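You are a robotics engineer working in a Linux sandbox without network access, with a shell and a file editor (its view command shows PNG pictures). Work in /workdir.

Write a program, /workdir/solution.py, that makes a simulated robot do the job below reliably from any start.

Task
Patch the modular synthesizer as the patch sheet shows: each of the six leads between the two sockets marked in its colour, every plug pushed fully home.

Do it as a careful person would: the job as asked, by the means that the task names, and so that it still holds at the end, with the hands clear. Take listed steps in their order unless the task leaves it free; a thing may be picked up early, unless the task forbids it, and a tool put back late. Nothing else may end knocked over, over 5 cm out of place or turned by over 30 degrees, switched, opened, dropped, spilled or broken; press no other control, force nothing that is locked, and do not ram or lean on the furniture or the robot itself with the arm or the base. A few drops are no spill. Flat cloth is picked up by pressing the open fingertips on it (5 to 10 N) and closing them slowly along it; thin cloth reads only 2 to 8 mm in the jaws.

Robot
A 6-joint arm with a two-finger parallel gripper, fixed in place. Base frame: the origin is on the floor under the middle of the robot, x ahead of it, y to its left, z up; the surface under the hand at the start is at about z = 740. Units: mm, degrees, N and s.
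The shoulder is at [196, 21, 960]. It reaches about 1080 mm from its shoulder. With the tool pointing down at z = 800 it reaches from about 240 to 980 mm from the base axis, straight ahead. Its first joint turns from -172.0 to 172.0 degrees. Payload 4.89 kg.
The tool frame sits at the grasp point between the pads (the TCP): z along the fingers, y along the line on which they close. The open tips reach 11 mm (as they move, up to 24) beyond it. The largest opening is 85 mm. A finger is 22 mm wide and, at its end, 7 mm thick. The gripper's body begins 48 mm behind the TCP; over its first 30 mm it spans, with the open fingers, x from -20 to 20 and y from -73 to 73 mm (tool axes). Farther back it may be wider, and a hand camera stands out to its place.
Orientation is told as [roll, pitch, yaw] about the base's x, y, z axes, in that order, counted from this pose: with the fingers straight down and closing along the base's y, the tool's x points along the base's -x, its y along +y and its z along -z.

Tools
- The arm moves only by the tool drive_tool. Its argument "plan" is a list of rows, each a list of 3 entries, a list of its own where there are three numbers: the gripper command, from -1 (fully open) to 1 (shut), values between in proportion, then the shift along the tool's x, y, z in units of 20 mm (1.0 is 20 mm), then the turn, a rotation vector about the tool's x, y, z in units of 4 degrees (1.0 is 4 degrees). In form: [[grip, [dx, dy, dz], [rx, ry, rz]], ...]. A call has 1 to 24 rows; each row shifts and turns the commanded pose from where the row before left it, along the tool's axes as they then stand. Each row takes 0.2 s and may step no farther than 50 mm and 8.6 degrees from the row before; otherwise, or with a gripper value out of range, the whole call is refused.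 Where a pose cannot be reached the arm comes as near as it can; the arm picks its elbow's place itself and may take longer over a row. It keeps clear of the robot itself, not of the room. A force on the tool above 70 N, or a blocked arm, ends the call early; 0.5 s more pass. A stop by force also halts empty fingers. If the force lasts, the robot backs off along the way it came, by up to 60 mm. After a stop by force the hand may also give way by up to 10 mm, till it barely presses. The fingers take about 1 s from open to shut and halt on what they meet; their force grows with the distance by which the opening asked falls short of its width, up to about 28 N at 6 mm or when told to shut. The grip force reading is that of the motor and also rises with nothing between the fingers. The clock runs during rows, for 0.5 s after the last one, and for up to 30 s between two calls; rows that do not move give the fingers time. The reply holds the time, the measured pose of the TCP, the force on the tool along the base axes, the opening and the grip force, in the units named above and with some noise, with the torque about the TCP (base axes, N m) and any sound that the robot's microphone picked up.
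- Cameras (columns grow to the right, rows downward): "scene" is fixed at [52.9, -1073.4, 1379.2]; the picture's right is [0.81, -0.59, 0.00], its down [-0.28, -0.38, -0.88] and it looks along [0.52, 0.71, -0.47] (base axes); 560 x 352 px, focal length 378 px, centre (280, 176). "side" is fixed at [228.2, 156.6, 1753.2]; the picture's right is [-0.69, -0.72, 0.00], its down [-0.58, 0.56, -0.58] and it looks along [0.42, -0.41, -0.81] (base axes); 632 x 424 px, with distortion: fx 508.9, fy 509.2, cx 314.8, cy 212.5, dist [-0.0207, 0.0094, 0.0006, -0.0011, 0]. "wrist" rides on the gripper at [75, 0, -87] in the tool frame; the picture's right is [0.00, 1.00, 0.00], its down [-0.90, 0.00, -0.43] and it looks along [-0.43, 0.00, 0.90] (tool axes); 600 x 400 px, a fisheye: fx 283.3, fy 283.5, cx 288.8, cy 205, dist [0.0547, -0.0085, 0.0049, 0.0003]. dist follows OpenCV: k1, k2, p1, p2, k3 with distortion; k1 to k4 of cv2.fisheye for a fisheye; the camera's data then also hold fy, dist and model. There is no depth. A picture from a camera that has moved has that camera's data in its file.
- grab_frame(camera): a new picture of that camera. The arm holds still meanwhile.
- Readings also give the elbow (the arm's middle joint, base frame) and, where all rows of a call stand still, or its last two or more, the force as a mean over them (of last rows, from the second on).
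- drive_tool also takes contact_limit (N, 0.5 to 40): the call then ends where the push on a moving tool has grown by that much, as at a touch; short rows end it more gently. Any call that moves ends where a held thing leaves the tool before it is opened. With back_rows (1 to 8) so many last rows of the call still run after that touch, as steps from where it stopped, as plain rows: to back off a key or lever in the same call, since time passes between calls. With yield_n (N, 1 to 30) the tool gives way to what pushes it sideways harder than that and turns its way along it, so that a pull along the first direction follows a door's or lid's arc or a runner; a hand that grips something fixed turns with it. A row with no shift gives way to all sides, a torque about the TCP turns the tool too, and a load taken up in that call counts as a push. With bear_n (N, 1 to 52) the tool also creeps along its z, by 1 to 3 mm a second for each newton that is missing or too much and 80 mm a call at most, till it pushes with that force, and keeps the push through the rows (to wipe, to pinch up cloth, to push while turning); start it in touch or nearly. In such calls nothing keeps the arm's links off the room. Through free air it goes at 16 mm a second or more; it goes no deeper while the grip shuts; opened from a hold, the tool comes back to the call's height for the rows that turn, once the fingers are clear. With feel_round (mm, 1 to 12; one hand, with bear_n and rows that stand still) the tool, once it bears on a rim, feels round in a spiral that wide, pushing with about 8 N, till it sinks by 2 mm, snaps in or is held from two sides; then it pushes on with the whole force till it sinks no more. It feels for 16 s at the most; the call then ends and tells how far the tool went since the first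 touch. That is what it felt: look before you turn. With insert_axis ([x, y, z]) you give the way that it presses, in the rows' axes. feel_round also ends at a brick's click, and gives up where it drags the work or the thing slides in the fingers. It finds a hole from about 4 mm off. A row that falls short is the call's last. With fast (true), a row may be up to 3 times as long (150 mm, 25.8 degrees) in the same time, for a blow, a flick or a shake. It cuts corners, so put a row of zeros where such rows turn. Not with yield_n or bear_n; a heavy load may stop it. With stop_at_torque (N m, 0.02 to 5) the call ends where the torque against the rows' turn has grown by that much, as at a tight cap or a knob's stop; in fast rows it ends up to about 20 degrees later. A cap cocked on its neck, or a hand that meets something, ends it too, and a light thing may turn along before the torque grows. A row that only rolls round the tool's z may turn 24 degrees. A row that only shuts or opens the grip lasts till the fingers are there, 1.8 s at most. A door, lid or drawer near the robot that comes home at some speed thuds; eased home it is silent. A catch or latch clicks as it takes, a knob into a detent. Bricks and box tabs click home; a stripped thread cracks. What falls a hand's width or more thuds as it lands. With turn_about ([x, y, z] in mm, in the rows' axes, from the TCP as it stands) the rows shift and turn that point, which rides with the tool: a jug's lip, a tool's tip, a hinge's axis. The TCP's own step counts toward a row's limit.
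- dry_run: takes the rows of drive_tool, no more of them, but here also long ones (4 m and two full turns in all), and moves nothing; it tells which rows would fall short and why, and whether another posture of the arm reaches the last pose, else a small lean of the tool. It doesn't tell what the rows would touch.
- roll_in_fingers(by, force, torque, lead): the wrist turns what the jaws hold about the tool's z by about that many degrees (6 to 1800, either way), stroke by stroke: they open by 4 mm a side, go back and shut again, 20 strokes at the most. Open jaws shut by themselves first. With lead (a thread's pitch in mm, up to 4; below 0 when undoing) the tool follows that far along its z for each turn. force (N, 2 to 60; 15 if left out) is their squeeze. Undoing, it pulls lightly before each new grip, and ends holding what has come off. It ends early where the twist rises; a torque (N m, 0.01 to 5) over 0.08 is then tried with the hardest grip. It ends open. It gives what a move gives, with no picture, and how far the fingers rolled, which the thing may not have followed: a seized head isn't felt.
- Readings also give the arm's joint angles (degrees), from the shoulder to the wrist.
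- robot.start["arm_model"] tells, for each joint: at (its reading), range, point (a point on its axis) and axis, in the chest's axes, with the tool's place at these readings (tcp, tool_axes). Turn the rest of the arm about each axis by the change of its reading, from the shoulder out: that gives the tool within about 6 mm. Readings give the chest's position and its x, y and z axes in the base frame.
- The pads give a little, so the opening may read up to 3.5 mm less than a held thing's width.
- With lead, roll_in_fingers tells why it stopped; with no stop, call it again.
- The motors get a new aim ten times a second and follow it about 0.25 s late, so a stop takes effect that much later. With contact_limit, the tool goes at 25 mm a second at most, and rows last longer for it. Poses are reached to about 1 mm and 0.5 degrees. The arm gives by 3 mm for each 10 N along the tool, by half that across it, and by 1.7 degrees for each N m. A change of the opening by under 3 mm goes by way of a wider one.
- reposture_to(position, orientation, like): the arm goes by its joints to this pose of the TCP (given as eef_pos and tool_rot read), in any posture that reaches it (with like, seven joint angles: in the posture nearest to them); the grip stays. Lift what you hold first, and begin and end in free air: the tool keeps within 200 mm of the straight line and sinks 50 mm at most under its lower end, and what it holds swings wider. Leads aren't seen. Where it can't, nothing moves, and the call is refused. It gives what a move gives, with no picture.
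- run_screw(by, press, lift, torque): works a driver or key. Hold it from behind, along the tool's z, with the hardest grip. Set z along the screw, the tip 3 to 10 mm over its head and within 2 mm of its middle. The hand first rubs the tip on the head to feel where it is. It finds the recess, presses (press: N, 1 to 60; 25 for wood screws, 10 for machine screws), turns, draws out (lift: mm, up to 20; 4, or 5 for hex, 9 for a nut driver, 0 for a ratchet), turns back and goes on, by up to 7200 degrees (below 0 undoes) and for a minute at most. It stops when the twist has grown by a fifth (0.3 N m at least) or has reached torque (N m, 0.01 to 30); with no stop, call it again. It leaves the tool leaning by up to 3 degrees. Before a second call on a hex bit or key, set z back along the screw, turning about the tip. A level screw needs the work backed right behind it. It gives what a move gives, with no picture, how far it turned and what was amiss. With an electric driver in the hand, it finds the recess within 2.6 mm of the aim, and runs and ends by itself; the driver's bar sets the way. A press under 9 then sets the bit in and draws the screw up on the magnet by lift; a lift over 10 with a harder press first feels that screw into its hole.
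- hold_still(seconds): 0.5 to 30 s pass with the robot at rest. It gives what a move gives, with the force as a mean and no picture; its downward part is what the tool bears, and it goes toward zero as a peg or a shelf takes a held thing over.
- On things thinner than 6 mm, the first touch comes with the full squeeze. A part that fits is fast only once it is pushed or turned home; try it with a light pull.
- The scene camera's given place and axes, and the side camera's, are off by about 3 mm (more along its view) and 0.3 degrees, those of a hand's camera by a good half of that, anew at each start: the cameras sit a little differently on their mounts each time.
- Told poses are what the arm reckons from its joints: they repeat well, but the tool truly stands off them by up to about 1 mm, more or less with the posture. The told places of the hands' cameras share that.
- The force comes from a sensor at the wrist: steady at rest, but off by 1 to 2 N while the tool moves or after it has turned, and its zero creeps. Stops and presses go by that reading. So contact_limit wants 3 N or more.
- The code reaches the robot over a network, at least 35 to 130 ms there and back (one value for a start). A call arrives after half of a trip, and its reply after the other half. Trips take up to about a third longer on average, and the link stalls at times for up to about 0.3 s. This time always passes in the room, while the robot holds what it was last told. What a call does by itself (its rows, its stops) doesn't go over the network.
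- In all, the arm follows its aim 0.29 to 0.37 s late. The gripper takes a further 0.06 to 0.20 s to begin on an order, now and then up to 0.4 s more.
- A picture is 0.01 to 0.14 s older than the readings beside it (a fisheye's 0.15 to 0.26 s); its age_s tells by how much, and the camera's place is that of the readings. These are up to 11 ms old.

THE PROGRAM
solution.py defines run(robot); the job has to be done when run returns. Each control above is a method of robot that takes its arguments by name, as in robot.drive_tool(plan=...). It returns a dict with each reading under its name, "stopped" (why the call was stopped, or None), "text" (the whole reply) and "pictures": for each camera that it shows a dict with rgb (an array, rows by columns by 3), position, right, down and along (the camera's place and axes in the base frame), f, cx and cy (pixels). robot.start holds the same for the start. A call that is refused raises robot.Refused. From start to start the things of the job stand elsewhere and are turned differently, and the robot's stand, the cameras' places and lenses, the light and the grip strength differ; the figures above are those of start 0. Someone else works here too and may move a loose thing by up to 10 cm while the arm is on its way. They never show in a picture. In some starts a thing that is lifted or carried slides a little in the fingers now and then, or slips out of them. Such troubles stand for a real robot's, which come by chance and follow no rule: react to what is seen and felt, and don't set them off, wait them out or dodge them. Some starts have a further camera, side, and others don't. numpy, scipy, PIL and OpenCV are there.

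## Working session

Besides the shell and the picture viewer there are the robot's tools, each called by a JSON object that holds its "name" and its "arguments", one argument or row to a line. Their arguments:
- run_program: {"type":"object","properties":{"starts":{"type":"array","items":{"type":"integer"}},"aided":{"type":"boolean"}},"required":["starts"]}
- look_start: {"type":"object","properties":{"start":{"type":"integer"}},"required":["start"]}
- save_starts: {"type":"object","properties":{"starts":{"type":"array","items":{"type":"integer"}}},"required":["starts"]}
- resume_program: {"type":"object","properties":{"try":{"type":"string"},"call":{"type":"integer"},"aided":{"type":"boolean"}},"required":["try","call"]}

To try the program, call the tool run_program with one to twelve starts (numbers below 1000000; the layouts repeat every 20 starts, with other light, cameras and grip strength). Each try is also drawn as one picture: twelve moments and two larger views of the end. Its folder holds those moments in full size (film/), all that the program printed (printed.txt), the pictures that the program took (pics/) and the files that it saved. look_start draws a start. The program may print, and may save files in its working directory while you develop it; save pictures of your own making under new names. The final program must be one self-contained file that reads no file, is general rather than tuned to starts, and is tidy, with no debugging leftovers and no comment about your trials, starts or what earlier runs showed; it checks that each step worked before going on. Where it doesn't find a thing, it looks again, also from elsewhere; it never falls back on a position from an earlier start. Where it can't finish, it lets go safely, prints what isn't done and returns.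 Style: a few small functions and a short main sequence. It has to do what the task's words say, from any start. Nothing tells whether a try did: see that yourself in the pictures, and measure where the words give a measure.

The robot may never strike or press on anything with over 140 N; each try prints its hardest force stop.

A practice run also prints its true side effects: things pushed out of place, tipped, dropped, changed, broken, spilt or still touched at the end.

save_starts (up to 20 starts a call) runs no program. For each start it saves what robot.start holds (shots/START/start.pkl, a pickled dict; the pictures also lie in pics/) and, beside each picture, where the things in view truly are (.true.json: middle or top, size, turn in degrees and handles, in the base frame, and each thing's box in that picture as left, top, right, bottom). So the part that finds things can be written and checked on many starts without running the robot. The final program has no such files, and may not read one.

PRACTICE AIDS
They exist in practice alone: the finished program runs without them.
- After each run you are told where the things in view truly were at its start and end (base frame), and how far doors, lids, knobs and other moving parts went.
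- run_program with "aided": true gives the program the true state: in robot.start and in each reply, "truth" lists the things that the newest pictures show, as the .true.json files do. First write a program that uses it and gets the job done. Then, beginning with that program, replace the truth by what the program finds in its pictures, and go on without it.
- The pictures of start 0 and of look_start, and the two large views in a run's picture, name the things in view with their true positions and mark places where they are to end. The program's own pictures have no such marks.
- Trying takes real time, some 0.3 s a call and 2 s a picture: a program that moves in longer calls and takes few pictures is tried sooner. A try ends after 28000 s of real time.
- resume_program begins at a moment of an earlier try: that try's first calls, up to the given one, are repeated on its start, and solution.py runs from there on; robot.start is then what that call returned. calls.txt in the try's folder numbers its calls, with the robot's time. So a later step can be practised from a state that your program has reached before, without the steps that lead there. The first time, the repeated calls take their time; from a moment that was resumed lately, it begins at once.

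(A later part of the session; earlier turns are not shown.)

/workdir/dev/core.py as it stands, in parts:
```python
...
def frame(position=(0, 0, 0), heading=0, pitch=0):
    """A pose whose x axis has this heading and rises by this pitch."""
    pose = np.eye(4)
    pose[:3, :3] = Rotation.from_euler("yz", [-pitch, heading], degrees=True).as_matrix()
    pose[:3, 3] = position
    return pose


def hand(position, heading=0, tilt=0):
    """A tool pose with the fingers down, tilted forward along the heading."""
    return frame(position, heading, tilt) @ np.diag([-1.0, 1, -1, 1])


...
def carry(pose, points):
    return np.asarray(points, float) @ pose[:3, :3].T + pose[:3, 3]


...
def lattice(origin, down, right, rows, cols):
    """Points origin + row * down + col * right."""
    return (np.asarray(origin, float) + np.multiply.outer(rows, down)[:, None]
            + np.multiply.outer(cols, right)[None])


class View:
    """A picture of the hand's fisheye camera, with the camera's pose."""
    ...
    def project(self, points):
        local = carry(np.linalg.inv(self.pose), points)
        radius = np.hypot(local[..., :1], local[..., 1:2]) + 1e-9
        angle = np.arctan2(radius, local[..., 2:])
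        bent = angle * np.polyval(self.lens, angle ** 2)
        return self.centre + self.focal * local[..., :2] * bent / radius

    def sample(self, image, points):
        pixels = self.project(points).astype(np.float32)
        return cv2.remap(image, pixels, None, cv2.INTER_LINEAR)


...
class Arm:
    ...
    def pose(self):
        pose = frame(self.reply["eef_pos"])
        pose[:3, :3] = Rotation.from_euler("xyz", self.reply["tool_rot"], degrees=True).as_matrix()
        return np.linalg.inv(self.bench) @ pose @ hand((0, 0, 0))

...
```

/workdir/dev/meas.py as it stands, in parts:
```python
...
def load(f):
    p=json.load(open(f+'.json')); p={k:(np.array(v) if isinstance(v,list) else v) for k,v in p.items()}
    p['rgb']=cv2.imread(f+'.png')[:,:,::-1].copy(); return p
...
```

{"name": "run_program", "arguments": {
  "starts": [1,2,4,5,6,7,8,9,10],
  "aided": true
}}

```text
start 1: the program ran to its end; ended at 23 s after 18 calls; force stops 0; side effects: none; picture: runs/006_start1/film.png
truly, at the start (base frame, mm): red patch lead middle [878.0, -373.0, 743.0]; red plug middle [990.0, -315.0, 746.0], turned -71.0 degrees; red plug middle [1003.0, -352.0, 746.0], turned -71.0 degrees; blue patch lead middle [798.0, 98.0, 743.0]; blue plug middle [924.0, 117.0, 746.0], turned -91.0 degrees; yellow patch lead middle [656.0, 245.0, 743.0]; yellow plug middle [779.0, 274.0, 746.0], turned -86.0 degrees; yellow plug middle [782.0, 234.0, 746.0], turned -86.0 degrees; green patch lead middle [729.0, -336.0, 743.0]; green plug middle [850.0, -300.0, 746.0], turned -82.0 degrees; green plug middle [855.0, -340.0, 746.0], turned -82.0 degrees; white patch lead middle [917.0, 137.0, 743.0]; white plug middle [1022.0, 175.0, 746.0], turned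 -58.0 degrees; white plug middle [1043.0, 142.0, 746.0], turned -58.0 degrees; orange patch lead middle [763.0, -456.0, 743.0]; orange plug middle [889.0, -460.0, 746.0], turned -101.0 degrees
truly, at the end (base frame, mm): red patch lead middle [878.0, -373.0, 743.0]; red plug middle [990.0, -315.0, 746.0], turned -71.0 degrees; red plug middle [1003.0, -352.0, 746.0], turned -71.0 degrees; blue patch lead middle [798.0, 98.0, 743.0]; blue plug middle [924.0, 117.0, 746.0], turned -91.0 degrees; yellow patch lead middle [656.0, 245.0, 743.0]; yellow plug middle [779.0, 274.0, 746.0], turned -86.0 degrees; yellow plug middle [782.0, 234.0, 746.0], turned -86.0 degrees; green patch lead middle [729.0, -336.0, 743.0]; green plug middle [850.0, -300.0, 746.0], turned -82.0 degrees; green plug middle [855.0, -340.0, 746.0], turned -82.0 degrees; white patch lead middle [917.0, 137.0, 743.0]; white plug middle [1022.0, 175.0, 746.0], turned -58.0 degrees; white plug middle [1043.0, 142.0, 746.0], turned -58.0 degrees; orange patch lead middle [763.0, -456.0, 743.0]; orange plug middle [889.0, -460.0, 746.0], turned -101.0 degrees
[ 793.4 -112.3  738.8] 2.96 [-1.5 -1.4  2.6] [(15, 0.08), (15, 0.09), (12, 0.06), (14, 0.19), (12, 0.12)]

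start 2: the program ran to its end; ended at 24 s after 18 calls; force stops 0; side effects: none; picture: runs/006_start2/film.png
truly, at the start (base frame, mm): red patch lead middle [542.0, -341.0, 743.0]; red plug middle [666.0, -321.0, 746.0], turned -90.0 degrees; red plug middle [667.0, -361.0, 746.0], turned -90.0 degrees; blue patch lead middle [565.0, 140.0, 743.0]; blue plug middle [690.0, 160.0, 746.0], turned -90.0 degrees; blue plug middle [690.0, 120.0, 746.0], turned -90.0 degrees; yellow patch lead middle [655.0, 314.0, 743.0]; yellow plug middle [778.0, 342.0, 746.0], turned -86.0 degrees; yellow plug middle [781.0, 302.0, 746.0], turned -86.0 degrees; green patch lead middle [710.0, -303.0, 743.0]; green plug middle [818.0, -272.0, 746.0], turned -63.0 degrees; green plug middle [837.0, -308.0, 746.0], turned -63.0 degrees; white patch lead middle [675.0, 208.0, 743.0]; white plug middle [795.0, 249.0, 746.0], turned -80.0 degrees; white plug middle [801.0, 210.0, 746.0], turned -80.0 degrees; orange patch lead middle [666.0, -526.0, 743.0]
truly, at the end (base frame, mm): red patch lead middle [542.0, -341.0, 743.0]; red plug middle [666.0, -321.0, 746.0], turned -90.0 degrees; red plug middle [667.0, -361.0, 746.0], turned -90.0 degrees; blue patch lead middle [565.0, 140.0, 743.0]; blue plug middle [690.0, 160.0, 746.0], turned -90.0 degrees; blue plug middle [690.0, 120.0, 746.0], turned -90.0 degrees; yellow patch lead middle [655.0, 314.0, 743.0]; yellow plug middle [778.0, 342.0, 746.0], turned -86.0 degrees; yellow plug middle [781.0, 302.0, 746.0], turned -86.0 degrees; green patch lead middle [710.0, -303.0, 743.0]; green plug middle [818.0, -272.0, 746.0], turned -63.0 degrees; green plug middle [837.0, -308.0, 746.0], turned -63.0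 degrees; white patch lead middle [675.0, 208.0, 743.0]; white plug middle [795.0, 249.0, 746.0], turned -80.0 degrees; white plug middle [801.0, 210.0, 746.0], turned -80.0 degrees; orange patch lead middle [666.0, -526.0, 743.0]
[635.1 -56.5 740.8] 1.2 [-0.4  0.9  1.8] [(15, 0.1), (15, 0.09), (12, 0.08), (14, 0.2), (12, 0.23)]

start 4: the program ran to its end; ended at 23 s after 18 calls; force stops 0; side effects: none; picture: runs/006_start4/film.png
truly, at the start (base frame, mm): red patch lead middle [721.0, -399.0, 743.0]; red plug middle [848.0, -400.0, 746.0], turned -99.0 degrees; red plug middle [841.0, -439.0, 746.0], turned -99.0 degrees; blue patch lead middle [746.0, 44.0, 743.0]; blue plug middle [872.0, 36.0, 746.0], turned -102.0 degrees; blue plug middle [863.0, -3.0, 746.0], turned -102.0 degrees; yellow patch lead middle [739.0, 138.0, 743.0]; yellow plug middle [865.0, 146.0, 746.0], turned -95.0 degrees; yellow plug middle [862.0, 106.0, 746.0], turned -95.0 degrees; green patch lead middle [560.0, -423.0, 743.0]; green plug middle [684.0, -396.0, 747.0], turned -88.0 degrees; green plug middle [684.0, -437.0, 746.0], turned -87.0 degrees; white patch lead middle [632.0, -19.0, 743.0]; white plug middle [757.0, 0.0, 746.0], turned -91.0 degrees; white plug middle [757.0, -40.0, 746.0], turned -91.0 degrees; orange patch lead middle [668.0, -555.0, 743.0]
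truly, at the end (base frame, mm): red patch lead middle [721.0, -399.0, 743.0]; red plug middle [848.0, -400.0, 746.0], turned -99.0 degrees; red plug middle [841.0, -439.0, 746.0], turned -99.0 degrees; blue patch lead middle [746.0, 44.0, 743.0]; blue plug middle [872.0, 36.0, 746.0], turned -102.0 degrees; blue plug middle [863.0, -3.0, 746.0], turned -102.0 degrees; yellow patch lead middle [739.0, 138.0, 743.0]; yellow plug middle [865.0, 146.0, 746.0], turned -95.0 degrees; yellow plug middle [862.0, 106.0, 746.0], turned -95.0 degrees; green patch lead middle [560.0, -423.0, 743.0]; green plug middle [684.0, -396.0, 747.0], turned -88.0 degrees; green plug middle [684.0, -437.0, 746.0], turned -87.0 degrees; white patch lead middle [632.0, -19.0, 743.0]; white plug middle [757.0, 0.0, 746.0], turned -91.0 degrees; white plug middle [757.0, -40.0, 746.0], turned -91.0 degrees; orange patch lead middle [668.0, -555.0, 743.0]
[ 677.4 -213.7  739. ] -0.8 [-0.1 -0.7 -1.3] [(15, 0.08), (15, 0.07), (11, 0.09), (13, 0.09), (12, 0.13)]

start 5: the program ran to its end; ended at 23 s after 18 calls; force stops 0; side effects: none; picture: runs/006_start5/film.png
truly, at the start (base frame, mm): red patch lead middle [691.0, -590.0, 743.0]; red plug middle [809.0, -545.0, 746.0], turned -78.0 degrees; red plug middle [818.0, -584.0, 746.0], turned -78.0 degrees; blue patch lead middle [570.0, -137.0, 745.0]; blue plug middle [693.0, -113.0, 746.0], turned 104.0 degrees; blue plug middle [691.0, -149.0, 748.0], turned 80.0 degrees; yellow patch lead middle [703.0, -18.0, 749.0]; yellow plug middle [823.0, -54.0, 746.0], turned -115.0 degrees; yellow plug middle [807.0, -91.0, 746.0], turned -115.0 degrees; green patch lead middle [588.0, -532.0, 743.0]; green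 plug middle [713.0, -513.0, 746.0], turned -90.0 degrees; green plug middle [713.0, -552.0, 746.0], turned -90.0 degrees; white patch lead middle [609.0, -49.0, 743.0]; white plug middle [722.0, 9.0, 746.0], turned -73.0 degrees; white plug middle [732.0, -30.0, 746.0], turned -72.0 degrees; orange patch lead middle [648.0, -702.0, 743.0]
truly, at the end (base frame, mm): red patch lead middle [691.0, -590.0, 743.0]; red plug middle [809.0, -545.0, 746.0], turned -78.0 degrees; red plug middle [818.0, -584.0, 746.0], turned -78.0 degrees; blue patch lead middle [570.0, -137.0, 745.0]; blue plug middle [693.0, -113.0, 746.0], turned 104.0 degrees; blue plug middle [691.0, -149.0, 748.0], turned 80.0 degrees; yellow patch lead middle [703.0, -18.0, 749.0]; yellow plug middle [823.0, -54.0, 746.0], turned -115.0 degrees; yellow plug middle [807.0, -91.0, 746.0], turned -115.0 degrees; green patch lead middle [588.0, -532.0, 743.0]; green plug middle [713.0, -513.0, 746.0], turned -90.0 degrees; green plug middle [713.0, -552.0, 746.0], turned -90.0 degrees; white patch lead middle [609.0, -49.0, 743.0]; white plug middle [722.0, 9.0, 746.0], turned -73.0 degrees; white plug middle [732.0, -30.0, 746.0], turned -72.0 degrees; orange patch lead middle [648.0, -702.0, 743.0]
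[ 651.5 -313.1  740.9] 3.12 [-1.6  0.9  1.1] [(15, 0.07), (15, 0.14), (12, 0.12), (13, 0.13), (12, 0.12)]

start 6: the program ran to its end; ended at 24 s after 18 calls; force stops 0; side effects: none; picture: runs/006_start6/film.png
truly, at the start (base frame, mm): red patch lead middle [730.0, -305.0, 744.0]; red plug middle [853.0, -264.0, 746.0], turned -80.0 degrees; red plug middle [854.0, -310.0, 747.0], turned -79.0 degrees; blue patch lead middle [671.0, 60.0, 743.0]; blue plug middle [793.0, 94.0, 746.0], turned -83.0 degrees; blue plug middle [798.0, 54.0, 746.0], turned -83.0 degrees; yellow patch lead middle [898.0, 406.0, 745.0]; yellow plug middle [1017.0, 412.0, 748.0], turned 99.0 degrees; yellow plug middle [1019.0, 369.0, 746.0], turned 71.0 degrees; green patch lead middle [839.0, -310.0, 743.0]; green plug middle [944.0, -241.0, 746.0], turned -65.0 degrees; green plug middle [961.0, -278.0, 746.0], turned -67.0 degrees; white patch lead middle [909.0, 334.0, 743.0]; white plug middle [1033.0, 291.0, 746.0], turned -118.0 degrees; white plug middle [1003.0, 262.0, 746.0], turned -111.0 degrees; orange patch lead middle [772.0, -376.0, 743.0]
truly, at the end (base frame, mm): red patch lead middle [730.0, -305.0, 744.0]; red plug middle [853.0, -264.0, 746.0], turned -80.0 degrees; red plug middle [854.0, -310.0, 747.0], turned -79.0 degrees; blue patch lead middle [671.0, 60.0, 743.0]; blue plug middle [793.0, 94.0, 746.0], turned -83.0 degrees; blue plug middle [798.0, 54.0, 746.0], turned -83.0 degrees; yellow patch lead middle [898.0, 406.0, 745.0]; yellow plug middle [1017.0, 412.0, 748.0], turned 99.0 degrees; yellow plug middle [1019.0, 369.0, 746.0], turned 71.0 degrees; green patch lead middle [839.0, -310.0, 743.0]; green plug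 middle [944.0, -241.0, 746.0], turned -65.0 degrees; green plug middle [961.0, -278.0, 746.0], turned -67.0 degrees; white patch lead middle [909.0, 334.0, 743.0]; white plug middle [1033.0, 291.0, 746.0], turned -118.0 degrees; white plug middle [1003.0, 262.0, 746.0], turned -111.0 degrees; orange patch lead middle [772.0, -376.0, 743.0]
[874.6 -13.  740.8] 0.05 [-1.6  0.1  4.5] [(15, 0.11), (15, 0.13), (12, 0.05), (15, 0.18), (12, 0.09)]

start 7: the program ran to its end; ended at 26 s after 20 calls; force stops 0; side effects: none; picture: runs/006_start7/film.png
truly, at the start (base frame, mm): red patch lead middle [777.0, -446.0, 743.0]; red plug middle [890.0, -389.0, 746.0], turned -73.0 degrees; red plug middle [902.0, -428.0, 746.0], turned -73.0 degrees; blue patch lead middle [665.0, -9.0, 743.0]; blue plug middle [790.0, 10.0, 746.0], turned -90.0 degrees; yellow patch lead middle [748.0, 159.0, 743.0]; yellow plug middle [870.0, 193.0, 746.0], turned -83.0 degrees; yellow plug middle [875.0, 153.0, 746.0], turned -83.0 degrees; green patch lead middle [655.0, -437.0, 744.0]; green plug middle [777.0, -403.0, 746.0], turned -83.0 degrees; green plug middle [781.0, -444.0, 747.0], turned -84.0 degrees; white patch lead middle [740.0, 52.0, 743.0]; white plug middle [855.0, 102.0, 746.0], turned -76.0 degrees; orange patch lead middle [792.0, -630.0, 743.0]; orange plug middle [903.0, -570.0, 746.0], turned -71.0 degrees; orange plug middle [916.0, -608.0, 746.0], turned -71.0 degrees
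truly, at the end (base frame, mm): red patch lead middle [777.0, -446.0, 743.0]; red plug middle [890.0, -389.0, 746.0], turned -73.0 degrees; red plug middle [902.0, -428.0, 746.0], turned -73.0 degrees; blue patch lead middle [665.0, -9.0, 743.0]; yellow patch lead middle [748.0, 159.0, 743.0]; yellow plug middle [870.0, 193.0, 746.0], turned -83.0 degrees; yellow plug middle [875.0, 153.0, 746.0], turned -83.0 degrees; green patch lead middle [655.0, -437.0, 744.0]; green plug middle [777.0, -403.0, 746.0], turned -83.0 degrees; green plug middle [781.0, -444.0, 747.0], turned -84.0 degrees; white patch lead middle [740.0, 52.0, 743.0]; orange patch lead middle [792.0, -630.0, 743.0]; orange plug middle [903.0, -570.0, 746.0], turned -71.0 degrees; orange plug middle [916.0, -608.0, 746.0], turned -71.0 degrees; rectifier valve middle [584.0, -659.0, 802.0], turned -70.0 degrees; power valve middle [652.0, -659.0, 794.0], turned -60.0 degrees
[ 732.  -207.1  740.3] 1.18 [ 0.5 -0.4  2.9] [(15, 0.06), (15, 0.1), (12, 0.11), (14, 0.12), (12, 0.12)]

start 8: the program ran to its end; ended at 23 s after 18 calls; force stops 0; side effects: none; picture: runs/006_start8/film.png
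truly, at the start (base frame, mm): red patch lead middle [829.0, -431.0, 749.0]; red plug middle [949.0, -468.0, 746.0], turned -118.0 degrees; red plug middle [930.0, -503.0, 746.0], turned -118.0 degrees; blue patch lead middle [858.0, -34.0, 743.0]; blue plug middle [957.0, 43.0, 746.0], turned -59.0 degrees; blue plug middle [978.0, 8.0, 746.0], turned -59.0 degrees; yellow patch lead middle [686.0, 156.0, 743.0]; yellow plug middle [810.0, 179.0, 746.0], turned -88.0 degrees; yellow plug middle [811.0, 139.0, 746.0], turned -88.0 degrees; green patch lead middle [717.0, -435.0, 743.0]; green plug middle [837.0, -399.0, 746.0], turned -83.0 degrees; green plug middle [843.0, -439.0, 746.0], turned -83.0 degrees; white patch lead middle [720.0, 30.0, 743.0]; white plug middle [840.0, 71.0, 746.0], turned -80.0 degrees; white plug middle [846.0, 31.0, 746.0], turned -80.0 degrees; orange patch lead middle [668.0, -607.0, 743.0]
truly, at the end (base frame, mm): red patch lead middle [829.0, -431.0, 749.0]; red plug middle [949.0, -468.0, 746.0], turned -118.0 degrees; red plug middle [930.0, -503.0, 746.0], turned -118.0 degrees; blue patch lead middle [858.0, -34.0, 743.0]; blue plug middle [957.0, 43.0, 746.0], turned -59.0 degrees; blue plug middle [978.0, 8.0, 746.0], turned -59.0 degrees; yellow patch lead middle [686.0, 156.0, 743.0]; yellow plug middle [810.0, 179.0, 746.0], turned -88.0 degrees; yellow plug middle [811.0, 139.0, 746.0], turned -88.0 degrees; green patch lead middle [717.0, -435.0, 743.0]; green plug middle [837.0, -399.0, 746.0], turned -83.0 degrees; green plug middle [843.0, -439.0, 746.0], turned -83.0 degrees; white patch lead middle [720.0, 30.0, 743.0]; white plug middle [840.0, 71.0, 746.0], turned -80.0 degrees; white plug middle [846.0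, 31.0, 746.0], turned -80.0 degrees; orange patch lead middle [668.0, -607.0, 743.0]
[ 767.  -212.9  739.8] -1.03 [-0.8 -0.1 -0.5] [(15, 0.07), (15, 0.1), (12, 0.16), (14, 0.13), (11, 0.12)]

start 9: the program ran to its end; ended at 23 s after 18 calls; force stops 0; side effects: none; picture: runs/006_start9/film.png
truly, at the start (base frame, mm): red patch lead middle [590.0, -574.0, 743.0]; red plug middle [716.0, -566.0, 746.0], turned -96.0 degrees; red plug middle [712.0, -607.0, 747.0], turned -94.0 degrees; blue patch lead middle [572.0, -109.0, 743.0]; blue plug middle [698.0, -95.0, 746.0], turned -92.0 degrees; blue plug middle [696.0, -135.0, 746.0], turned -92.0 degrees; yellow patch lead middle [560.0, 109.0, 743.0]; yellow plug middle [685.0, 93.0, 746.0], turned -106.0 degrees; yellow plug middle [674.0, 55.0, 746.0], turned -106.0 degrees; green patch lead middle [569.0, -504.0, 743.0]; green plug middle [694.0, -491.0, 746.0], turned -93.0 degrees; green plug middle [692.0, -531.0, 746.0], turned -93.0 degrees; white patch lead middle [703.0, -25.0, 743.0]; white plug middle [828.0, -13.0, 746.0], turned -94.0 degrees; white plug middle [826.0, -53.0, 746.0], turned -94.0 degrees; orange patch lead middle [659.0, -638.0, 744.0]
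truly, at the end (base frame, mm): red patch lead middle [590.0, -574.0, 743.0]; red plug middle [716.0, -566.0, 746.0], turned -96.0 degrees; red plug middle [712.0, -607.0, 747.0], turned -94.0 degrees; blue patch lead middle [572.0, -109.0, 743.0]; blue plug middle [698.0, -95.0, 746.0], turned -92.0 degrees; yellow patch lead middle [560.0, 109.0, 743.0]; yellow plug middle [685.0, 93.0, 746.0], turned -106.0 degrees; yellow plug middle [674.0, 55.0, 746.0], turned -106.0 degrees; green patch lead middle [569.0, -504.0, 743.0]; green plug middle [694.0, -491.0, 746.0], turned -93.0 degrees; green plug middle [692.0, -531.0, 746.0], turned -93.0 degrees; white patch lead middle [703.0, -25.0, 743.0]; white plug middle [828.0, -13.0, 746.0], turned -94.0 degrees; orange patch lead middle [659.0, -638.0, 744.0]; orange plug middle [772.0, -692.0, 747.0], turned -125.0 degrees; orange plug middle [752.0, -723.0, 747.0], turned -125.0 degrees
[ 627.4 -308.8  739.9] 0.08 [ 1.9 -1.1  1.9] [(14, 0.12), (15, 0.14), (11, 0.1), (14, 0.17), (12, 0.09)]

start 10: the program ran to its end; ended at 22 s after 18 calls; force stops 0; side effects: none; picture: runs/006_start10/film.png
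truly, at the start (base frame, mm): red patch lead middle [743.0, -404.0, 745.0]; red plug middle [870.0, -403.0, 746.0], turned -106.0 degrees; red plug middle [859.0, -442.0, 746.0], turned -106.0 degrees; blue patch lead middle [616.0, -3.0, 743.0]; blue plug middle [742.0, 9.0, 746.0], turned -94.0 degrees; blue plug middle [740.0, -31.0, 746.0], turned -94.0 degrees; yellow patch lead middle [753.0, 118.0, 743.0]; yellow plug middle [876.0, 138.0, 746.0], turned -86.0 degrees; yellow plug middle [879.0, 98.0, 746.0], turned -86.0 degrees; green patch lead middle [639.0, -463.0, 743.0]; green plug middle [760.0, -428.0, 746.0], turned -83.0 degrees; green plug middle [765.0, -468.0, 746.0], turned -83.0 degrees; white patch lead middle [562.0, 55.0, 743.0]; white plug middle [684.0, 89.0, 746.0], turned -84.0 degrees; white plug middle [688.0, 49.0, 746.0], turned -84.0 degrees; orange patch lead middle [754.0, -536.0, 743.0]
truly, at the end (base frame, mm): red patch lead middle [743.0, -404.0, 745.0]; red plug middle [870.0, -403.0, 746.0], turned -106.0 degrees; red plug middle [859.0, -442.0, 746.0], turned -106.0 degrees; blue patch lead middle [616.0, -3.0, 743.0]; blue plug middle [742.0, 9.0, 746.0], turned -94.0 degrees; yellow patch lead middle [753.0, 118.0, 743.0]; green patch lead middle [639.0, -463.0, 743.0]; green plug middle [760.0, -428.0, 746.0], turned -83.0 degrees; green plug middle [765.0, -468.0, 746.0], turned -83.0 degrees; white patch lead middle [562.0, 55.0, 743.0]; white plug middle [684.0, 89.0, 746.0], turned -84.0 degrees; white plug middle [688.0, 49.0, 746.0], turned -84.0 degrees; orange patch lead middle [754.0, -536.0, 743.0]; orange plug middle [873.0, -578.0, 746.0], turned -118.0 degrees; orange plug middle [854.0, -613.0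, 746.0], turned -118.0 degrees; rectifier valve middle [534.0, -659.0, 802.0], turned -70.0 degrees
[ 672.5 -207.3  739.9] -1.96 [0.  0.4 1.1] [(15, 0.08), (15, 0.08), (11, 0.07), (14, 0.11), (12, 0.15)]
```

{"name": "run_program", "arguments": {
  "starts": [11,12,13,15,16,17,18,19],
  "aided": true
}}

```text
start 11: the program ran to its end; ended at 29 s after 22 calls; force stops 0; side effects: none; picture: runs/007_start11/film.png
truly, at the start (base frame, mm): red patch lead middle [647.0, -494.0, 743.0]; red plug middle [770.0, -463.0, 746.0], turned -85.0 degrees; red plug middle [773.0, -502.0, 746.0], turned -85.0 degrees; blue patch lead middle [685.0, -21.0, 743.0]; blue plug middle [809.0, 3.0, 746.0], turned -88.0 degrees; blue plug middle [811.0, -37.0, 746.0], turned -88.0 degrees; yellow patch lead middle [737.0, 186.0, 743.0]; yellow plug middle [862.0, 206.0, 746.0], turned -90.0 degrees; yellow plug middle [862.0, 166.0, 746.0], turned -90.0 degrees; green patch lead middle [758.0, -384.0, 743.0]; green plug middle [882.0, -411.0, 746.0], turned -111.0 degrees; green plug middle [865.0, -447.0, 746.0], turned -112.0 degrees; white patch lead middle [705.0, 108.0, 743.0]; white plug middle [830.0, 123.0, 746.0], turned -92.0 degrees; white plug middle [828.0, 83.0, 746.0], turned -92.0 degrees; orange patch lead middle [754.0, -540.0, 743.0]
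truly, at the end (base frame, mm): red patch lead middle [647.0, -494.0, 743.0]; red plug middle [770.0, -463.0, 746.0], turned -85.0 degrees; red plug middle [773.0, -502.0, 746.0], turned -85.0 degrees; blue patch lead middle [685.0, -21.0, 743.0]; yellow patch lead middle [737.0, 186.0, 743.0]; yellow plug middle [862.0, 206.0, 746.0], turned -90.0 degrees; yellow plug middle [862.0, 166.0, 746.0], turned -90.0 degrees; green patch lead middle [758.0, -384.0, 743.0]; green plug middle [882.0, -411.0, 746.0], turned -111.0 degrees; green plug middle [865.0, -447.0, 746.0], turned -112.0 degrees; white patch lead middle [705.0, 108.0, 743.0]; white plug middle [830.0, 123.0, 746.0], turned -92.0 degrees; white plug middle [828.0, 83.0, 746.0], turned -92.0 degrees; orange patch lead middle [754.0, -540.0, 743.0]; orange plug middle [881.0, -532.0, 746.0], turned -101.0 degrees; orange plug middle [874.0, -571.0, 746.0], turned -101.0 degrees
[ 722.8 -215.8  739.8] 1.58 [0.8 0.4 2.7] [(15, 0.05), (15, 0.09), (12, 0.11), (14, 0.14), (12, 0.11)]

start 12: the program ran to its end; ended at 23 s after 18 calls; force stops 0; side effects: none; picture: runs/007_start12/film.png
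truly, at the start (base frame, mm): red patch lead middle [664.0, -384.0, 743.0]; red plug middle [788.0, -361.0, 746.0], turned -89.0 degrees; red plug middle [789.0, -401.0, 746.0], turned -89.0 degrees; blue patch lead middle [664.0, 93.0, 743.0]; blue plug middle [789.0, 115.0, 746.0], turned -89.0 degrees; blue plug middle [790.0, 74.0, 746.0], turned -89.0 degrees; yellow patch lead middle [622.0, 249.0, 743.0]; yellow plug middle [738.0, 300.0, 746.0], turned -75.0 degrees; yellow plug middle [748.0, 262.0, 746.0], turned -75.0 degrees; green patch lead middle [552.0, -265.0, 743.0]; green plug middle [666.0, -212.0, 746.0], turned -74.0 degrees; green plug middle [677.0, -250.0, 746.0], turned -74.0 degrees; white patch lead middle [821.0, 171.0, 743.0]; white plug middle [939.0, 126.0, 746.0], turned -120.0 degrees; white plug middle [919.0, 91.0, 746.0], turned -120.0 degrees; orange patch lead middle [708.0, -487.0, 743.0]
truly, at the end (base frame, mm): red patch lead middle [664.0, -384.0, 743.0]; red plug middle [788.0, -361.0, 746.0], turned -89.0 degrees; red plug middle [789.0, -401.0, 746.0], turned -89.0 degrees; blue patch lead middle [664.0, 93.0, 743.0]; blue plug middle [789.0, 115.0, 746.0], turned -89.0 degrees; blue plug middle [790.0, 74.0, 746.0], turned -89.0 degrees; yellow patch lead middle [622.0, 249.0, 743.0]; yellow plug middle [738.0, 300.0, 746.0], turned -75.0 degrees; yellow plug middle [748.0, 262.0, 746.0], turned -75.0 degrees; green patch lead middle [552.0, -265.0, 743.0]; green plug middle [666.0, -212.0, 746.0], turned -74.0 degrees; green plug middle [677.0, -250.0, 746.0], turned -74.0 degrees; white patch lead middle [821.0, 171.0, 743.0]; white plug middle [939.0, 126.0, 746.0], turned -120.0 degrees; white plug middle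 [919.0, 91.0, 746.0], turned -120.0 degrees; orange patch lead middle [708.0, -487.0, 743.0]
[ 754.5 -102.4  740.8] -3.55 [-0.4  0.5  0.7] [(15, 0.09), (15, 0.09), (12, 0.08), (14, 0.14), (12, 0.1)]

start 13: the program ran to its end; ended at 24 s after 18 calls; force stops 0; side effects: none; picture: runs/007_start13/film.png
truly, at the start (base frame, mm): red patch lead middle [290.0, -748.0, 743.0]; red plug middle [386.0, -829.0, 746.0], turned -139.0 degrees; red plug middle [356.0, -855.0, 746.0], turned -139.0 degrees; blue patch lead middle [610.0, -427.0, 743.0]; blue plug middle [714.0, -499.0, 746.0], turned -131.0 degrees; blue plug middle [689.0, -525.0, 746.0], turned -133.0 degrees; yellow patch lead middle [697.0, -212.0, 743.0]; yellow plug middle [786.0, -301.0, 746.0], turned -144.0 degrees; yellow plug middle [753.0, -325.0, 746.0], turned -144.0 degrees; green patch lead middle [326.0, -693.0, 743.0]; green plug middle [428.0, -767.0, 746.0], turned -135.0 degrees; green plug middle [400.0, -795.0, 746.0], turned -135.0 degrees; white patch lead middle [725.0, -446.0, 743.0]; white plug middle [841.0, -500.0, 746.0], turned -124.0 degrees; white plug middle [815.0, -530.0, 746.0], turned -121.0 degrees; orange patch lead middle [255.0, -908.0, 743.0]
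truly, at the end (base frame, mm): red patch lead middle [290.0, -748.0, 743.0]; red plug middle [386.0, -829.0, 746.0], turned -139.0 degrees; red plug middle [356.0, -855.0, 746.0], turned -139.0 degrees; blue patch lead middle [610.0, -427.0, 743.0]; blue plug middle [714.0, -499.0, 746.0], turned -131.0 degrees; blue plug middle [689.0, -525.0, 746.0], turned -133.0 degrees; yellow patch lead middle [697.0, -212.0, 743.0]; yellow plug middle [786.0, -301.0, 746.0], turned -144.0 degrees; yellow plug middle [753.0, -325.0, 746.0], turned -144.0 degrees; green patch lead middle [326.0, -693.0, 743.0]; green plug middle [428.0, -767.0, 746.0], turned -135.0 degrees; green plug middle [400.0, -795.0, 746.0], turned -135.0 degrees; white patch lead middle [725.0, -446.0, 743.0]; white plug middle [841.0, -500.0, 746.0], turned -124.0 degrees; white plug middle [815.0, -530.0, 746.0], turned -121.0 degrees; orange patch lead middle [255.0, -908.0, 743.0]
[ 492.2 -571.7  740.2] -45.59 [-1.8 -1.1  0.6] [(15, 0.04), (15, 0.08), (12, 0.09), (13, 0.07), (12, 0.14)]

start 15: the program ran to its end; ended at 23 s after 18 calls; force stops 0; side effects: none; picture: runs/007_start15/film.png
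truly, at the start (base frame, mm): red patch lead middle [584.0, -488.0, 743.0]; red plug middle [709.0, -469.0, 746.0], turned -90.0 degrees; red plug middle [709.0, -509.0, 746.0], turned -90.0 degrees; blue patch lead middle [510.0, -13.0, 743.0]; blue plug middle [635.0, 5.0, 747.0], turned -91.0 degrees; blue plug middle [634.0, -35.0, 746.0], turned -90.0 degrees; yellow patch lead middle [715.0, 78.0, 743.0]; yellow plug middle [816.0, 151.0, 746.0], turned -60.0 degrees; yellow plug middle [836.0, 116.0, 746.0], turned -60.0 degrees; green patch lead middle [478.0, -345.0, 743.0]; green plug middle [597.0, -387.0, 746.0], turned -119.0 degrees; green plug middle [578.0, -422.0, 746.0], turned -119.0 degrees; white patch lead middle [624.0, 24.0, 743.0]; white plug middle [740.0, 43.0, 746.0], turned -75.0 degrees; white plug middle [750.0, 4.0, 746.0], turned -75.0 degrees; orange patch lead middle [586.0, -603.0, 743.0]
truly, at the end (base frame, mm): red patch lead middle [584.0, -488.0, 743.0]; red plug middle [709.0, -469.0, 746.0], turned -90.0 degrees; red plug middle [709.0, -509.0, 746.0], turned -90.0 degrees; blue patch lead middle [510.0, -13.0, 743.0]; blue plug middle [635.0, 5.0, 747.0], turned -91.0 degrees; blue plug middle [634.0, -35.0, 746.0], turned -90.0 degrees; yellow patch lead middle [715.0, 78.0, 743.0]; yellow plug middle [816.0, 151.0, 746.0], turned -60.0 degrees; yellow plug middle [836.0, 116.0, 746.0], turned -60.0 degrees; green patch lead middle [478.0, -345.0, 743.0]; green plug middle [597.0, -387.0, 746.0], turned -119.0 degrees; green plug middle [578.0, -422.0, 746.0], turned -119.0 degrees; white patch lead middle [624.0, 24.0, 743.0]; white plug middle [740.0, 43.0, 746.0], turned -75.0 degrees; white plug middle [750.0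, 4.0, 746.0], turned -75.0 degrees; orange patch lead middle [586.0, -603.0, 743.0]
[ 665.8 -214.4  740.6] 1.25 [1.1 2.3 1.4] [(15, 0.09), (15, 0.11), (11, 0.13), (14, 0.13), (11, 0.16)]

start 16: the program ran to its end; ended at 26 s after 18 calls; force stops 0; side effects: none; picture: runs/007_start16/film.png
truly, at the start (base frame, mm): red patch lead middle [679.0, -530.0, 743.0]; red plug middle [805.0, -521.0, 746.0], turned -95.0 degrees; red plug middle [802.0, -561.0, 746.0], turned -95.0 degrees; blue patch lead middle [566.0, -106.0, 743.0]; blue plug middle [691.0, -89.0, 746.0], turned -91.0 degrees; yellow patch lead middle [719.0, -3.0, 743.0]; yellow plug middle [816.0, 64.0, 746.0], turned -50.0 degrees; green patch lead middle [550.0, -518.0, 744.0]; green plug middle [673.0, -488.0, 746.0], turned -85.0 degrees; green plug middle [676.0, -528.0, 747.0], turned -86.0 degrees; white patch lead middle [683.0, -59.0, 743.0]; orange patch lead middle [478.0, -659.0, 743.0]; orange plug middle [605.0, -659.0, 746.0], turned -99.0 degrees; orange plug middle [598.0, -699.0, 746.0], turned -99.0 degrees; patch sheet middle [757.0, -308.0, 1087.0], turned -91.0 degrees
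truly, at the end (base frame, mm): red patch lead middle [679.0, -530.0, 743.0]; red plug middle [805.0, -521.0, 746.0], turned -95.0 degrees; red plug middle [802.0, -561.0, 746.0], turned -95.0 degrees; blue patch lead middle [566.0, -106.0, 743.0]; blue plug middle [691.0, -89.0, 746.0], turned -91.0 degrees; yellow patch lead middle [719.0, -3.0, 743.0]; yellow plug middle [816.0, 64.0, 746.0], turned -50.0 degrees; green patch lead middle [550.0, -518.0, 744.0]; green plug middle [673.0, -488.0, 746.0], turned -85.0 degrees; green plug middle [676.0, -528.0, 747.0], turned -86.0 degrees; white patch lead middle [683.0, -59.0, 743.0]; orange patch lead middle [478.0, -659.0, 743.0]; orange plug middle [605.0, -659.0, 746.0], turned -99.0 degrees; orange plug middle [598.0, -699.0, 746.0], turned -99.0 degrees; rectifier valve middle [484.0, -759.0, 802.0], turned -70.0 degrees; power valve middle [552.0, -759.0, 794.0], turned -60.0 degrees
[ 646.8 -305.8  740.2] -1.02 [ 0.6 -0.7 -0.6] [(15, 0.04), (15, 0.07), (12, 0.11), (13, 0.07), (12, 0.09)]

start 17: the program ran to its end; ended at 23 s after 18 calls; force stops 0; side effects: none; picture: runs/007_start17/film.png
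truly, at the start (base frame, mm): red patch lead middle [817.0, -265.0, 743.0]; red plug middle [929.0, -325.0, 746.0], turned -127.0 degrees; red plug middle [905.0, -357.0, 746.0], turned -127.0 degrees; blue patch lead middle [672.0, 71.0, 743.0]; blue plug middle [793.0, 109.0, 746.0], turned -82.0 degrees; blue plug middle [799.0, 69.0, 746.0], turned -82.0 degrees; yellow patch lead middle [790.0, 186.0, 743.0]; yellow plug middle [911.0, 149.0, 746.0], turned -116.0 degrees; yellow plug middle [893.0, 113.0, 746.0], turned -116.0 degrees; green patch lead middle [668.0, -372.0, 744.0]; green plug middle [787.0, -337.0, 746.0], turned -83.0 degrees; green plug middle [794.0, -362.0, 746.0], turned -79.0 degrees; white patch lead middle [655.0, 211.0, 743.0]; white plug middle [779.0, 192.0, 747.0], turned -108.0 degrees; white plug middle [767.0, 154.0, 746.0], turned -108.0 degrees; orange patch lead middle [666.0, -434.0, 743.0]
truly, at the end (base frame, mm): red patch lead middle [817.0, -265.0, 743.0]; red plug middle [929.0, -325.0, 746.0], turned -127.0 degrees; red plug middle [905.0, -357.0, 746.0], turned -127.0 degrees; blue patch lead middle [672.0, 71.0, 743.0]; blue plug middle [793.0, 109.0, 746.0], turned -82.0 degrees; blue plug middle [799.0, 69.0, 746.0], turned -82.0 degrees; yellow patch lead middle [790.0, 186.0, 743.0]; yellow plug middle [911.0, 149.0, 746.0], turned -116.0 degrees; yellow plug middle [893.0, 113.0, 746.0], turned -116.0 degrees; green patch lead middle [668.0, -372.0, 744.0]; green plug middle [787.0, -337.0, 746.0], turned -83.0 degrees; green plug middle [794.0, -362.0, 746.0], turned -79.0 degrees; white patch lead middle [655.0, 211.0, 743.0]; white plug middle [779.0, 192.0, 747.0], turned -108.0 degrees; white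 plug middle [767.0, 154.0, 746.0], turned -108.0 degrees; orange patch lead middle [666.0, -434.0, 743.0]
[ 755.7 -116.2  740. ] 0.03 [-0.5  0.9  0.4] [(15, 0.09), (15, 0.06), (12, 0.14), (13, 0.16), (11, 0.15)]

start 18: the program ran to its end; ended at 24 s after 18 calls; force stops 0; side effects: none; picture: runs/007_start18/film.png
truly, at the start (base frame, mm): red patch lead middle [166.0, -636.0, 743.0]; red plug middle [267.0, -712.0, 746.0], turned -136.0 degrees; red plug middle [239.0, -740.0, 746.0], turned -136.0 degrees; blue patch lead middle [556.0, -445.0, 743.0]; blue plug middle [663.0, -513.0, 746.0], turned -132.0 degrees; blue plug middle [636.0, -543.0, 746.0], turned -132.0 degrees; yellow patch lead middle [726.0, -252.0, 744.0]; yellow plug middle [784.0, -362.0, 746.0], turned -162.0 degrees; yellow plug middle [746.0, -378.0, 747.0], turned -164.0 degrees; green patch lead middle [265.0, -801.0, 743.0]; green plug middle [385.0, -842.0, 746.0], turned -118.0 degrees; green plug middle [366.0, -878.0, 746.0], turned -118.0 degrees; white patch lead middle [736.0, -366.0, 743.0]; white plug middle [788.0, -480.0, 746.0], turned -165.0 degrees; white plug middle [749.0, -491.0, 746.0], turned -165.0 degrees; orange patch lead middle [124.0, -809.0, 743.0]
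truly, at the end (base frame, mm): red patch lead middle [166.0, -636.0, 743.0]; red plug middle [267.0, -712.0, 746.0], turned -136.0 degrees; red plug middle [239.0, -740.0, 746.0], turned -136.0 degrees; blue patch lead middle [556.0, -445.0, 743.0]; yellow patch lead middle [726.0, -252.0, 744.0]; yellow plug middle [784.0, -362.0, 746.0], turned -162.0 degrees; yellow plug middle [746.0, -378.0, 747.0], turned -164.0 degrees; green patch lead middle [265.0, -801.0, 743.0]; green plug middle [385.0, -842.0, 746.0], turned -118.0 degrees; green plug middle [366.0, -878.0, 746.0], turned -118.0 degrees; white patch lead middle [736.0, -366.0, 743.0]; orange patch lead middle [124.0, -809.0, 743.0]; orange plug middle [211.0, -900.0, 746.0], turned -146.0 degrees; orange plug middle [178.0, -923.0, 746.0], turned -146.0 degrees; rectifier valve middle [18.0, -808.0, 802.0], turned -115.0 degrees; power valve middle [66.0, -856.0, 794.0], turned -105.0 degrees
[ 424.3 -589.   741.2] -43.89 [ 0.1  0.8 -3. ] [(15, 0.06), (15, 0.12), (11, 0.11), (13, 0.2), (11, 0.12)]

start 19: the program ran to its end; ended at 23 s after 18 calls; force stops 0; side effects: none; picture: runs/007_start19/film.png
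truly, at the start (base frame, mm): red patch lead middle [299.0, -797.0, 743.0]; red plug middle [411.0, -856.0, 746.0], turned -127.0 degrees; red plug middle [387.0, -888.0, 746.0], turned -127.0 degrees; blue patch lead middle [645.0, -454.0, 743.0]; blue plug middle [750.0, -524.0, 746.0], turned -133.0 degrees; blue plug middle [723.0, -554.0, 746.0], turned -133.0 degrees; yellow patch lead middle [773.0, -291.0, 743.0]; yellow plug middle [845.0, -395.0, 746.0], turned -154.0 degrees; yellow plug middle [809.0, -412.0, 746.0], turned -154.0 degrees; green patch lead middle [326.0, -693.0, 743.0]; green plug middle [428.0, -767.0, 746.0], turned -135.0 degrees; green plug middle [400.0, -795.0, 746.0], turned -135.0 degrees; white patch lead middle [681.0, -372.0, 743.0]; white plug middle [779.0, -451.0, 746.0], turned -138.0 degrees; white plug middle [750.0, -478.0, 746.0], turned -138.0 degrees; orange patch lead middle [178.0, -773.0, 743.0]
truly, at the end (base frame, mm): red patch lead middle [299.0, -797.0, 743.0]; red plug middle [411.0, -856.0, 746.0], turned -127.0 degrees; red plug middle [387.0, -888.0, 746.0], turned -127.0 degrees; blue patch lead middle [645.0, -454.0, 743.0]; blue plug middle [750.0, -524.0, 746.0], turned -133.0 degrees; blue plug middle [723.0, -554.0, 746.0], turned -133.0 degrees; yellow patch lead middle [773.0, -291.0, 743.0]; yellow plug middle [845.0, -395.0, 746.0], turned -154.0 degrees; yellow plug middle [809.0, -412.0, 746.0], turned -154.0 degrees; green patch lead middle [326.0, -693.0, 743.0]; green plug middle [428.0, -767.0, 746.0], turned -135.0 degrees; green plug middle [400.0, -795.0, 746.0], turned -135.0 degrees; white patch lead middle [681.0, -372.0, 743.0]; white plug middle [779.0, -451.0, 746.0],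 turned -138.0 degrees; white plug middle [750.0, -478.0, 746.0], turned -138.0 degrees; orange patch lead middle [178.0, -773.0, 743.0]
[ 551.2 -631.1  740.3] -46.94 [2.2 1.5 1.6] [(15, 0.08), (15, 0.08), (11, 0.06), (14, 0.11), (12, 0.12)]
```

```bash
cd /workdir; cat > dev/tools.py <<'E'
import sys,pickle,glob,time
sys.path.insert(0,'/workdir/dev')
from core import *
def loadv(f):
    d=pickle.load(open(f,'rb')); v=View(d['pic']); v.pose=np.linalg.inv(d['bench'])@v.told@d['mount']; v.d=d
    v.tool=frame(d['reply']['eef_pos']); v.tool[:3,:3]=Rotation.from_euler('xyz',d['reply']['tool_rot'],degrees=True).as_matrix(); v.tool=np.linalg.inv(d['bench'])@v.tool@hand((0,0,0))
    return v
def truth(v):
    B=v.d['bench']; yaw=np.degrees(np.arctan2(B[1,0],B[0,0]))
    return [(t['name'].split()[0],carry(np.linalg.inv(B),t['centre']),t.get('yaw',0)+90-yaw,t.get('tilt')) for t in v.d['truth'] or [] if t['name'].endswith('plug')]
def surv(s): return sorted(glob.glob(f'/workdir/runs/00[567]_start{s}/v*.pkl'))
def grid(ims,cols):
    ims=list(ims)
    while len(ims)%cols: ims.append(ims[0]*0)
    return np.vstack([np.hstack(ims[i:i+cols]) for i in range(0,len(ims),cols)])
def save(name,im): cv2.imwrite('/workdir/tmp/'+name,np.clip(im,0,255).astype(np.uint8)[:,:,::-1])
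E
cat > dev/t1.py <<'E'
from tools import *
ims=[]
for s in range(20):
    f=surv(s); L,C,R=loadv(f[-4]),loadv(f[-2]),loadv(f[-1])
    g=lattice((260,600,4),(-1,0,0),(0,-1,0),np.arange(0,620,2.5),np.arange(0,1200,2.5))
    im=np.where(g[...,1:2]>140,L.sample(L.rgb,g),np.where(g[...,1:2]<-140,R.sample(R.rgb,g),C.sample(C.rgb,g))).astype(np.uint8)
    b=carry(np.linalg.inv(L.d['bench']),(60,0,0))
    cv2.putText(im,f'{s} base {b[0]:.0f},{b[1]:.0f}',(170,18),0,.5,(255,255,0),1); ims.append(im)
save('a.png',grid(ims,4))
E
python3 dev/t1.py
```

```text
(no output)
```

View /workdir/tmp/a.png

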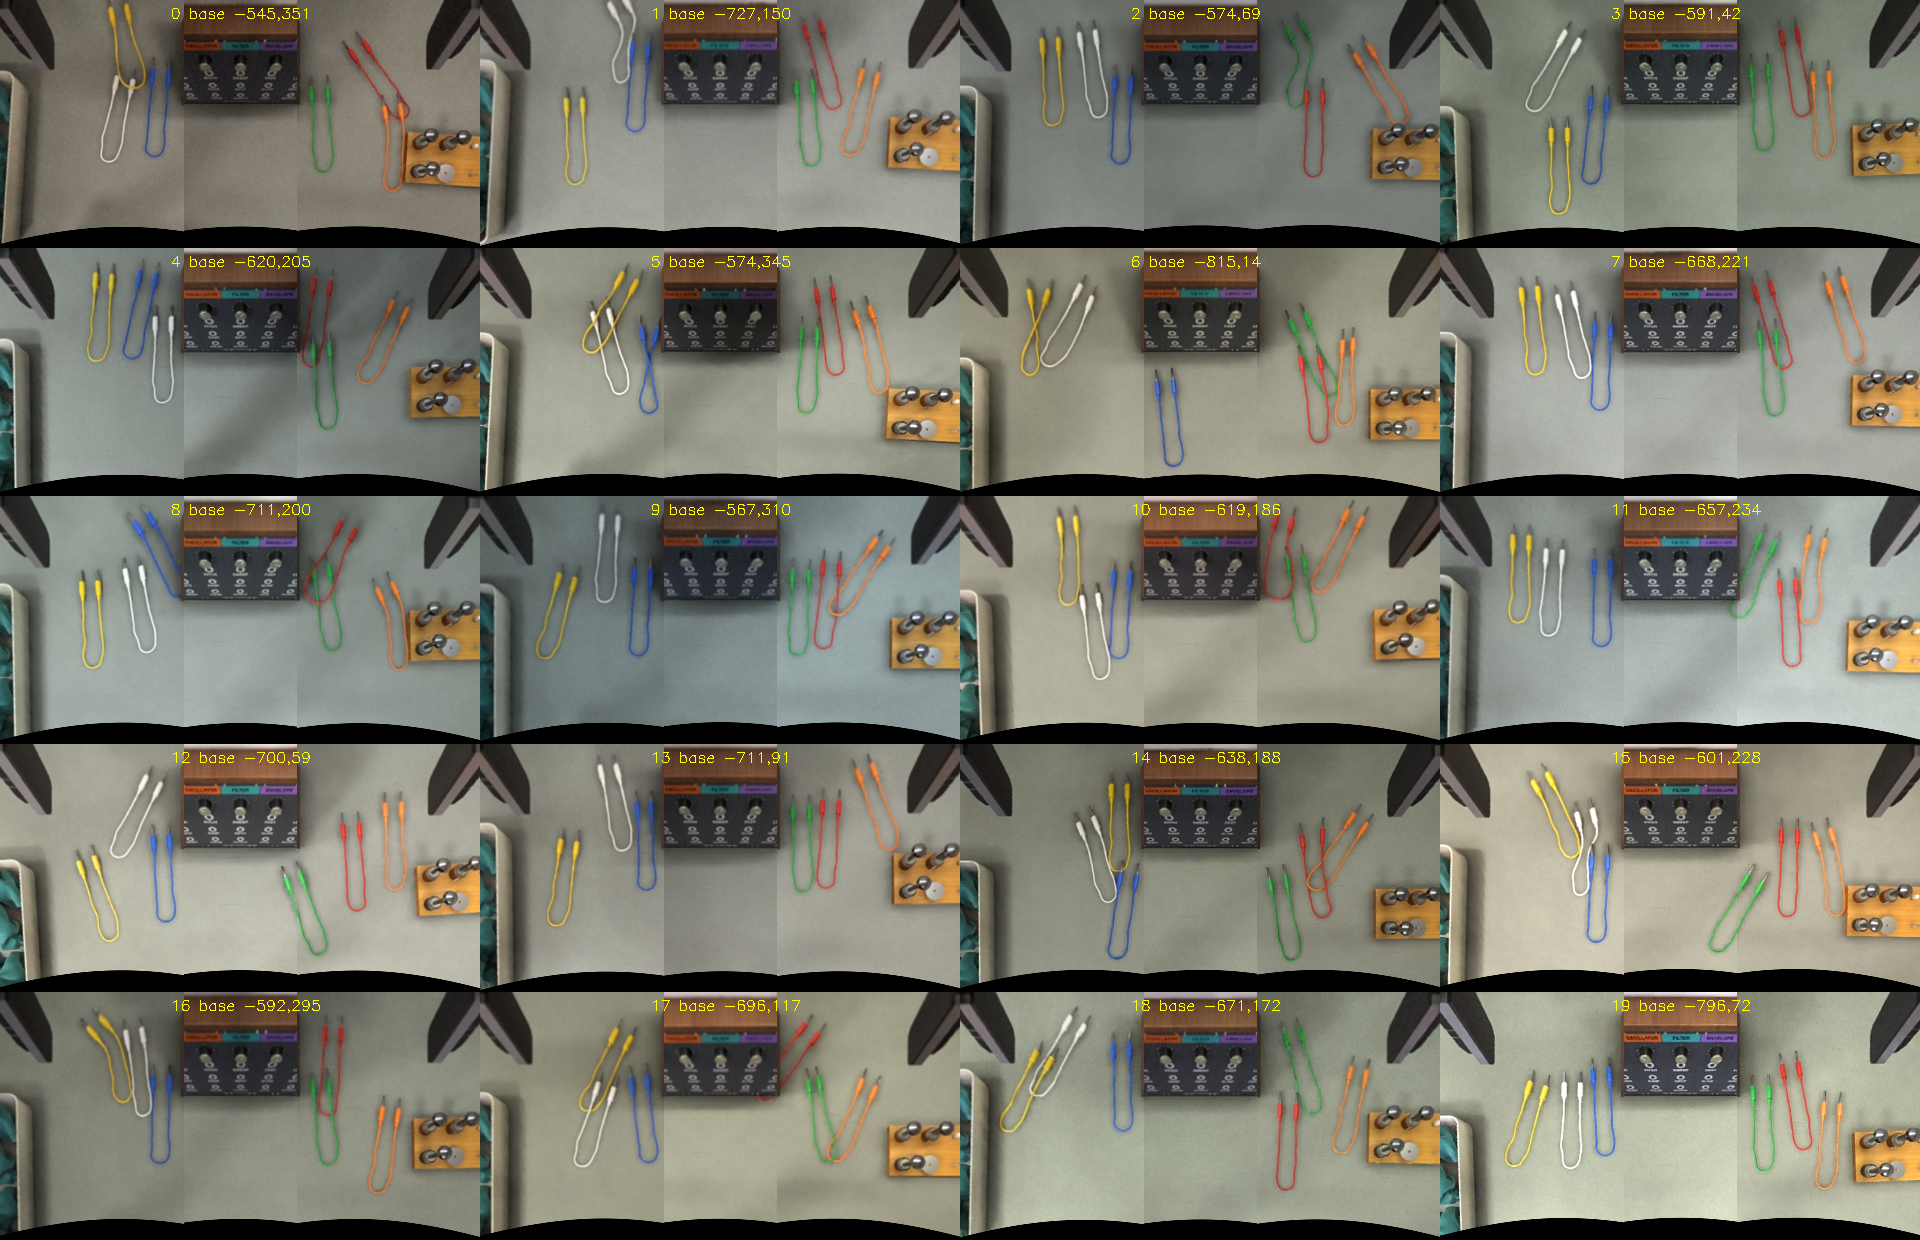

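```bash
cd /workdir; cat > dev/t2.py <<'E'
from tools import *
def virt(v,target,fov=120,n=440):
    # small virtual pinhole view round target, fov in mm
    d=np.array(target,float)-v.pose[:3,3]; d/=np.linalg.norm(d); r=np.cross(d,[0,0,1.]); r/=np.linalg.norm(r); dn=np.cross(d,r)
    s=np.linspace(-fov,fov,n); px=v.project(lattice(target,dn,r,s,s)).astype(np.float32)
    return cv2.remap(v.rgb,px,None,cv2.INTER_CUBIC)
if __name__=='__main__':
  ims=[]
  for s,sg in ((17,-1),(8,1),(11,-1)):
    f=surv(s)
    for k,t in ((-7 if sg<0 else -5,(0,sg*130,10)),(-6,(0,sg*130,10)),(-1 if sg<0 else -4,(50,sg*150,10)),(-2,(0,sg*130,10))):
        ims.append(255*(virt(loadv(f[k]),t,70 if k<-4 else 110).clip(0,255)/255)**.7)
  save('a.png',grid(ims,4))
  for t in loadv(surv(7)[-1]).d['truth']:
    if 'plug' not in t['name'] and 'lead' not in t['name']: print(t)
E
python3 dev/t2.py; grep -h -o '{"name": "red patch[^}]*}' shots/17/pics/*scene.true.json
```

```text
{'name': 'rectifier valve', 'centre': [584.0, -659.0, 802.0], 'size': [41.0, 41.0, 108.0], 'yaw': -70.0, 'tilt': 0, 'foot_top_z': [747.0, 856.0]}
{'name': 'power valve', 'centre': [652.0, -659.0, 794.0], 'size': [32.0, 32.0, 92.0], 'yaw': -60.0, 'tilt': 0, 'foot_top_z': [747.0, 840.0]}
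{"name": "red patch lead", "centre": [817.0, -265.0, 743.0], "corners": [[747.0, -230.0, 742.0], [876.0, -335.0, 746.0], [900.0, -303.0, 746.0], [768.0, -207.0, 742.0]], "top_z": 746.0, "box": [317, 246, 382, 257]}
```

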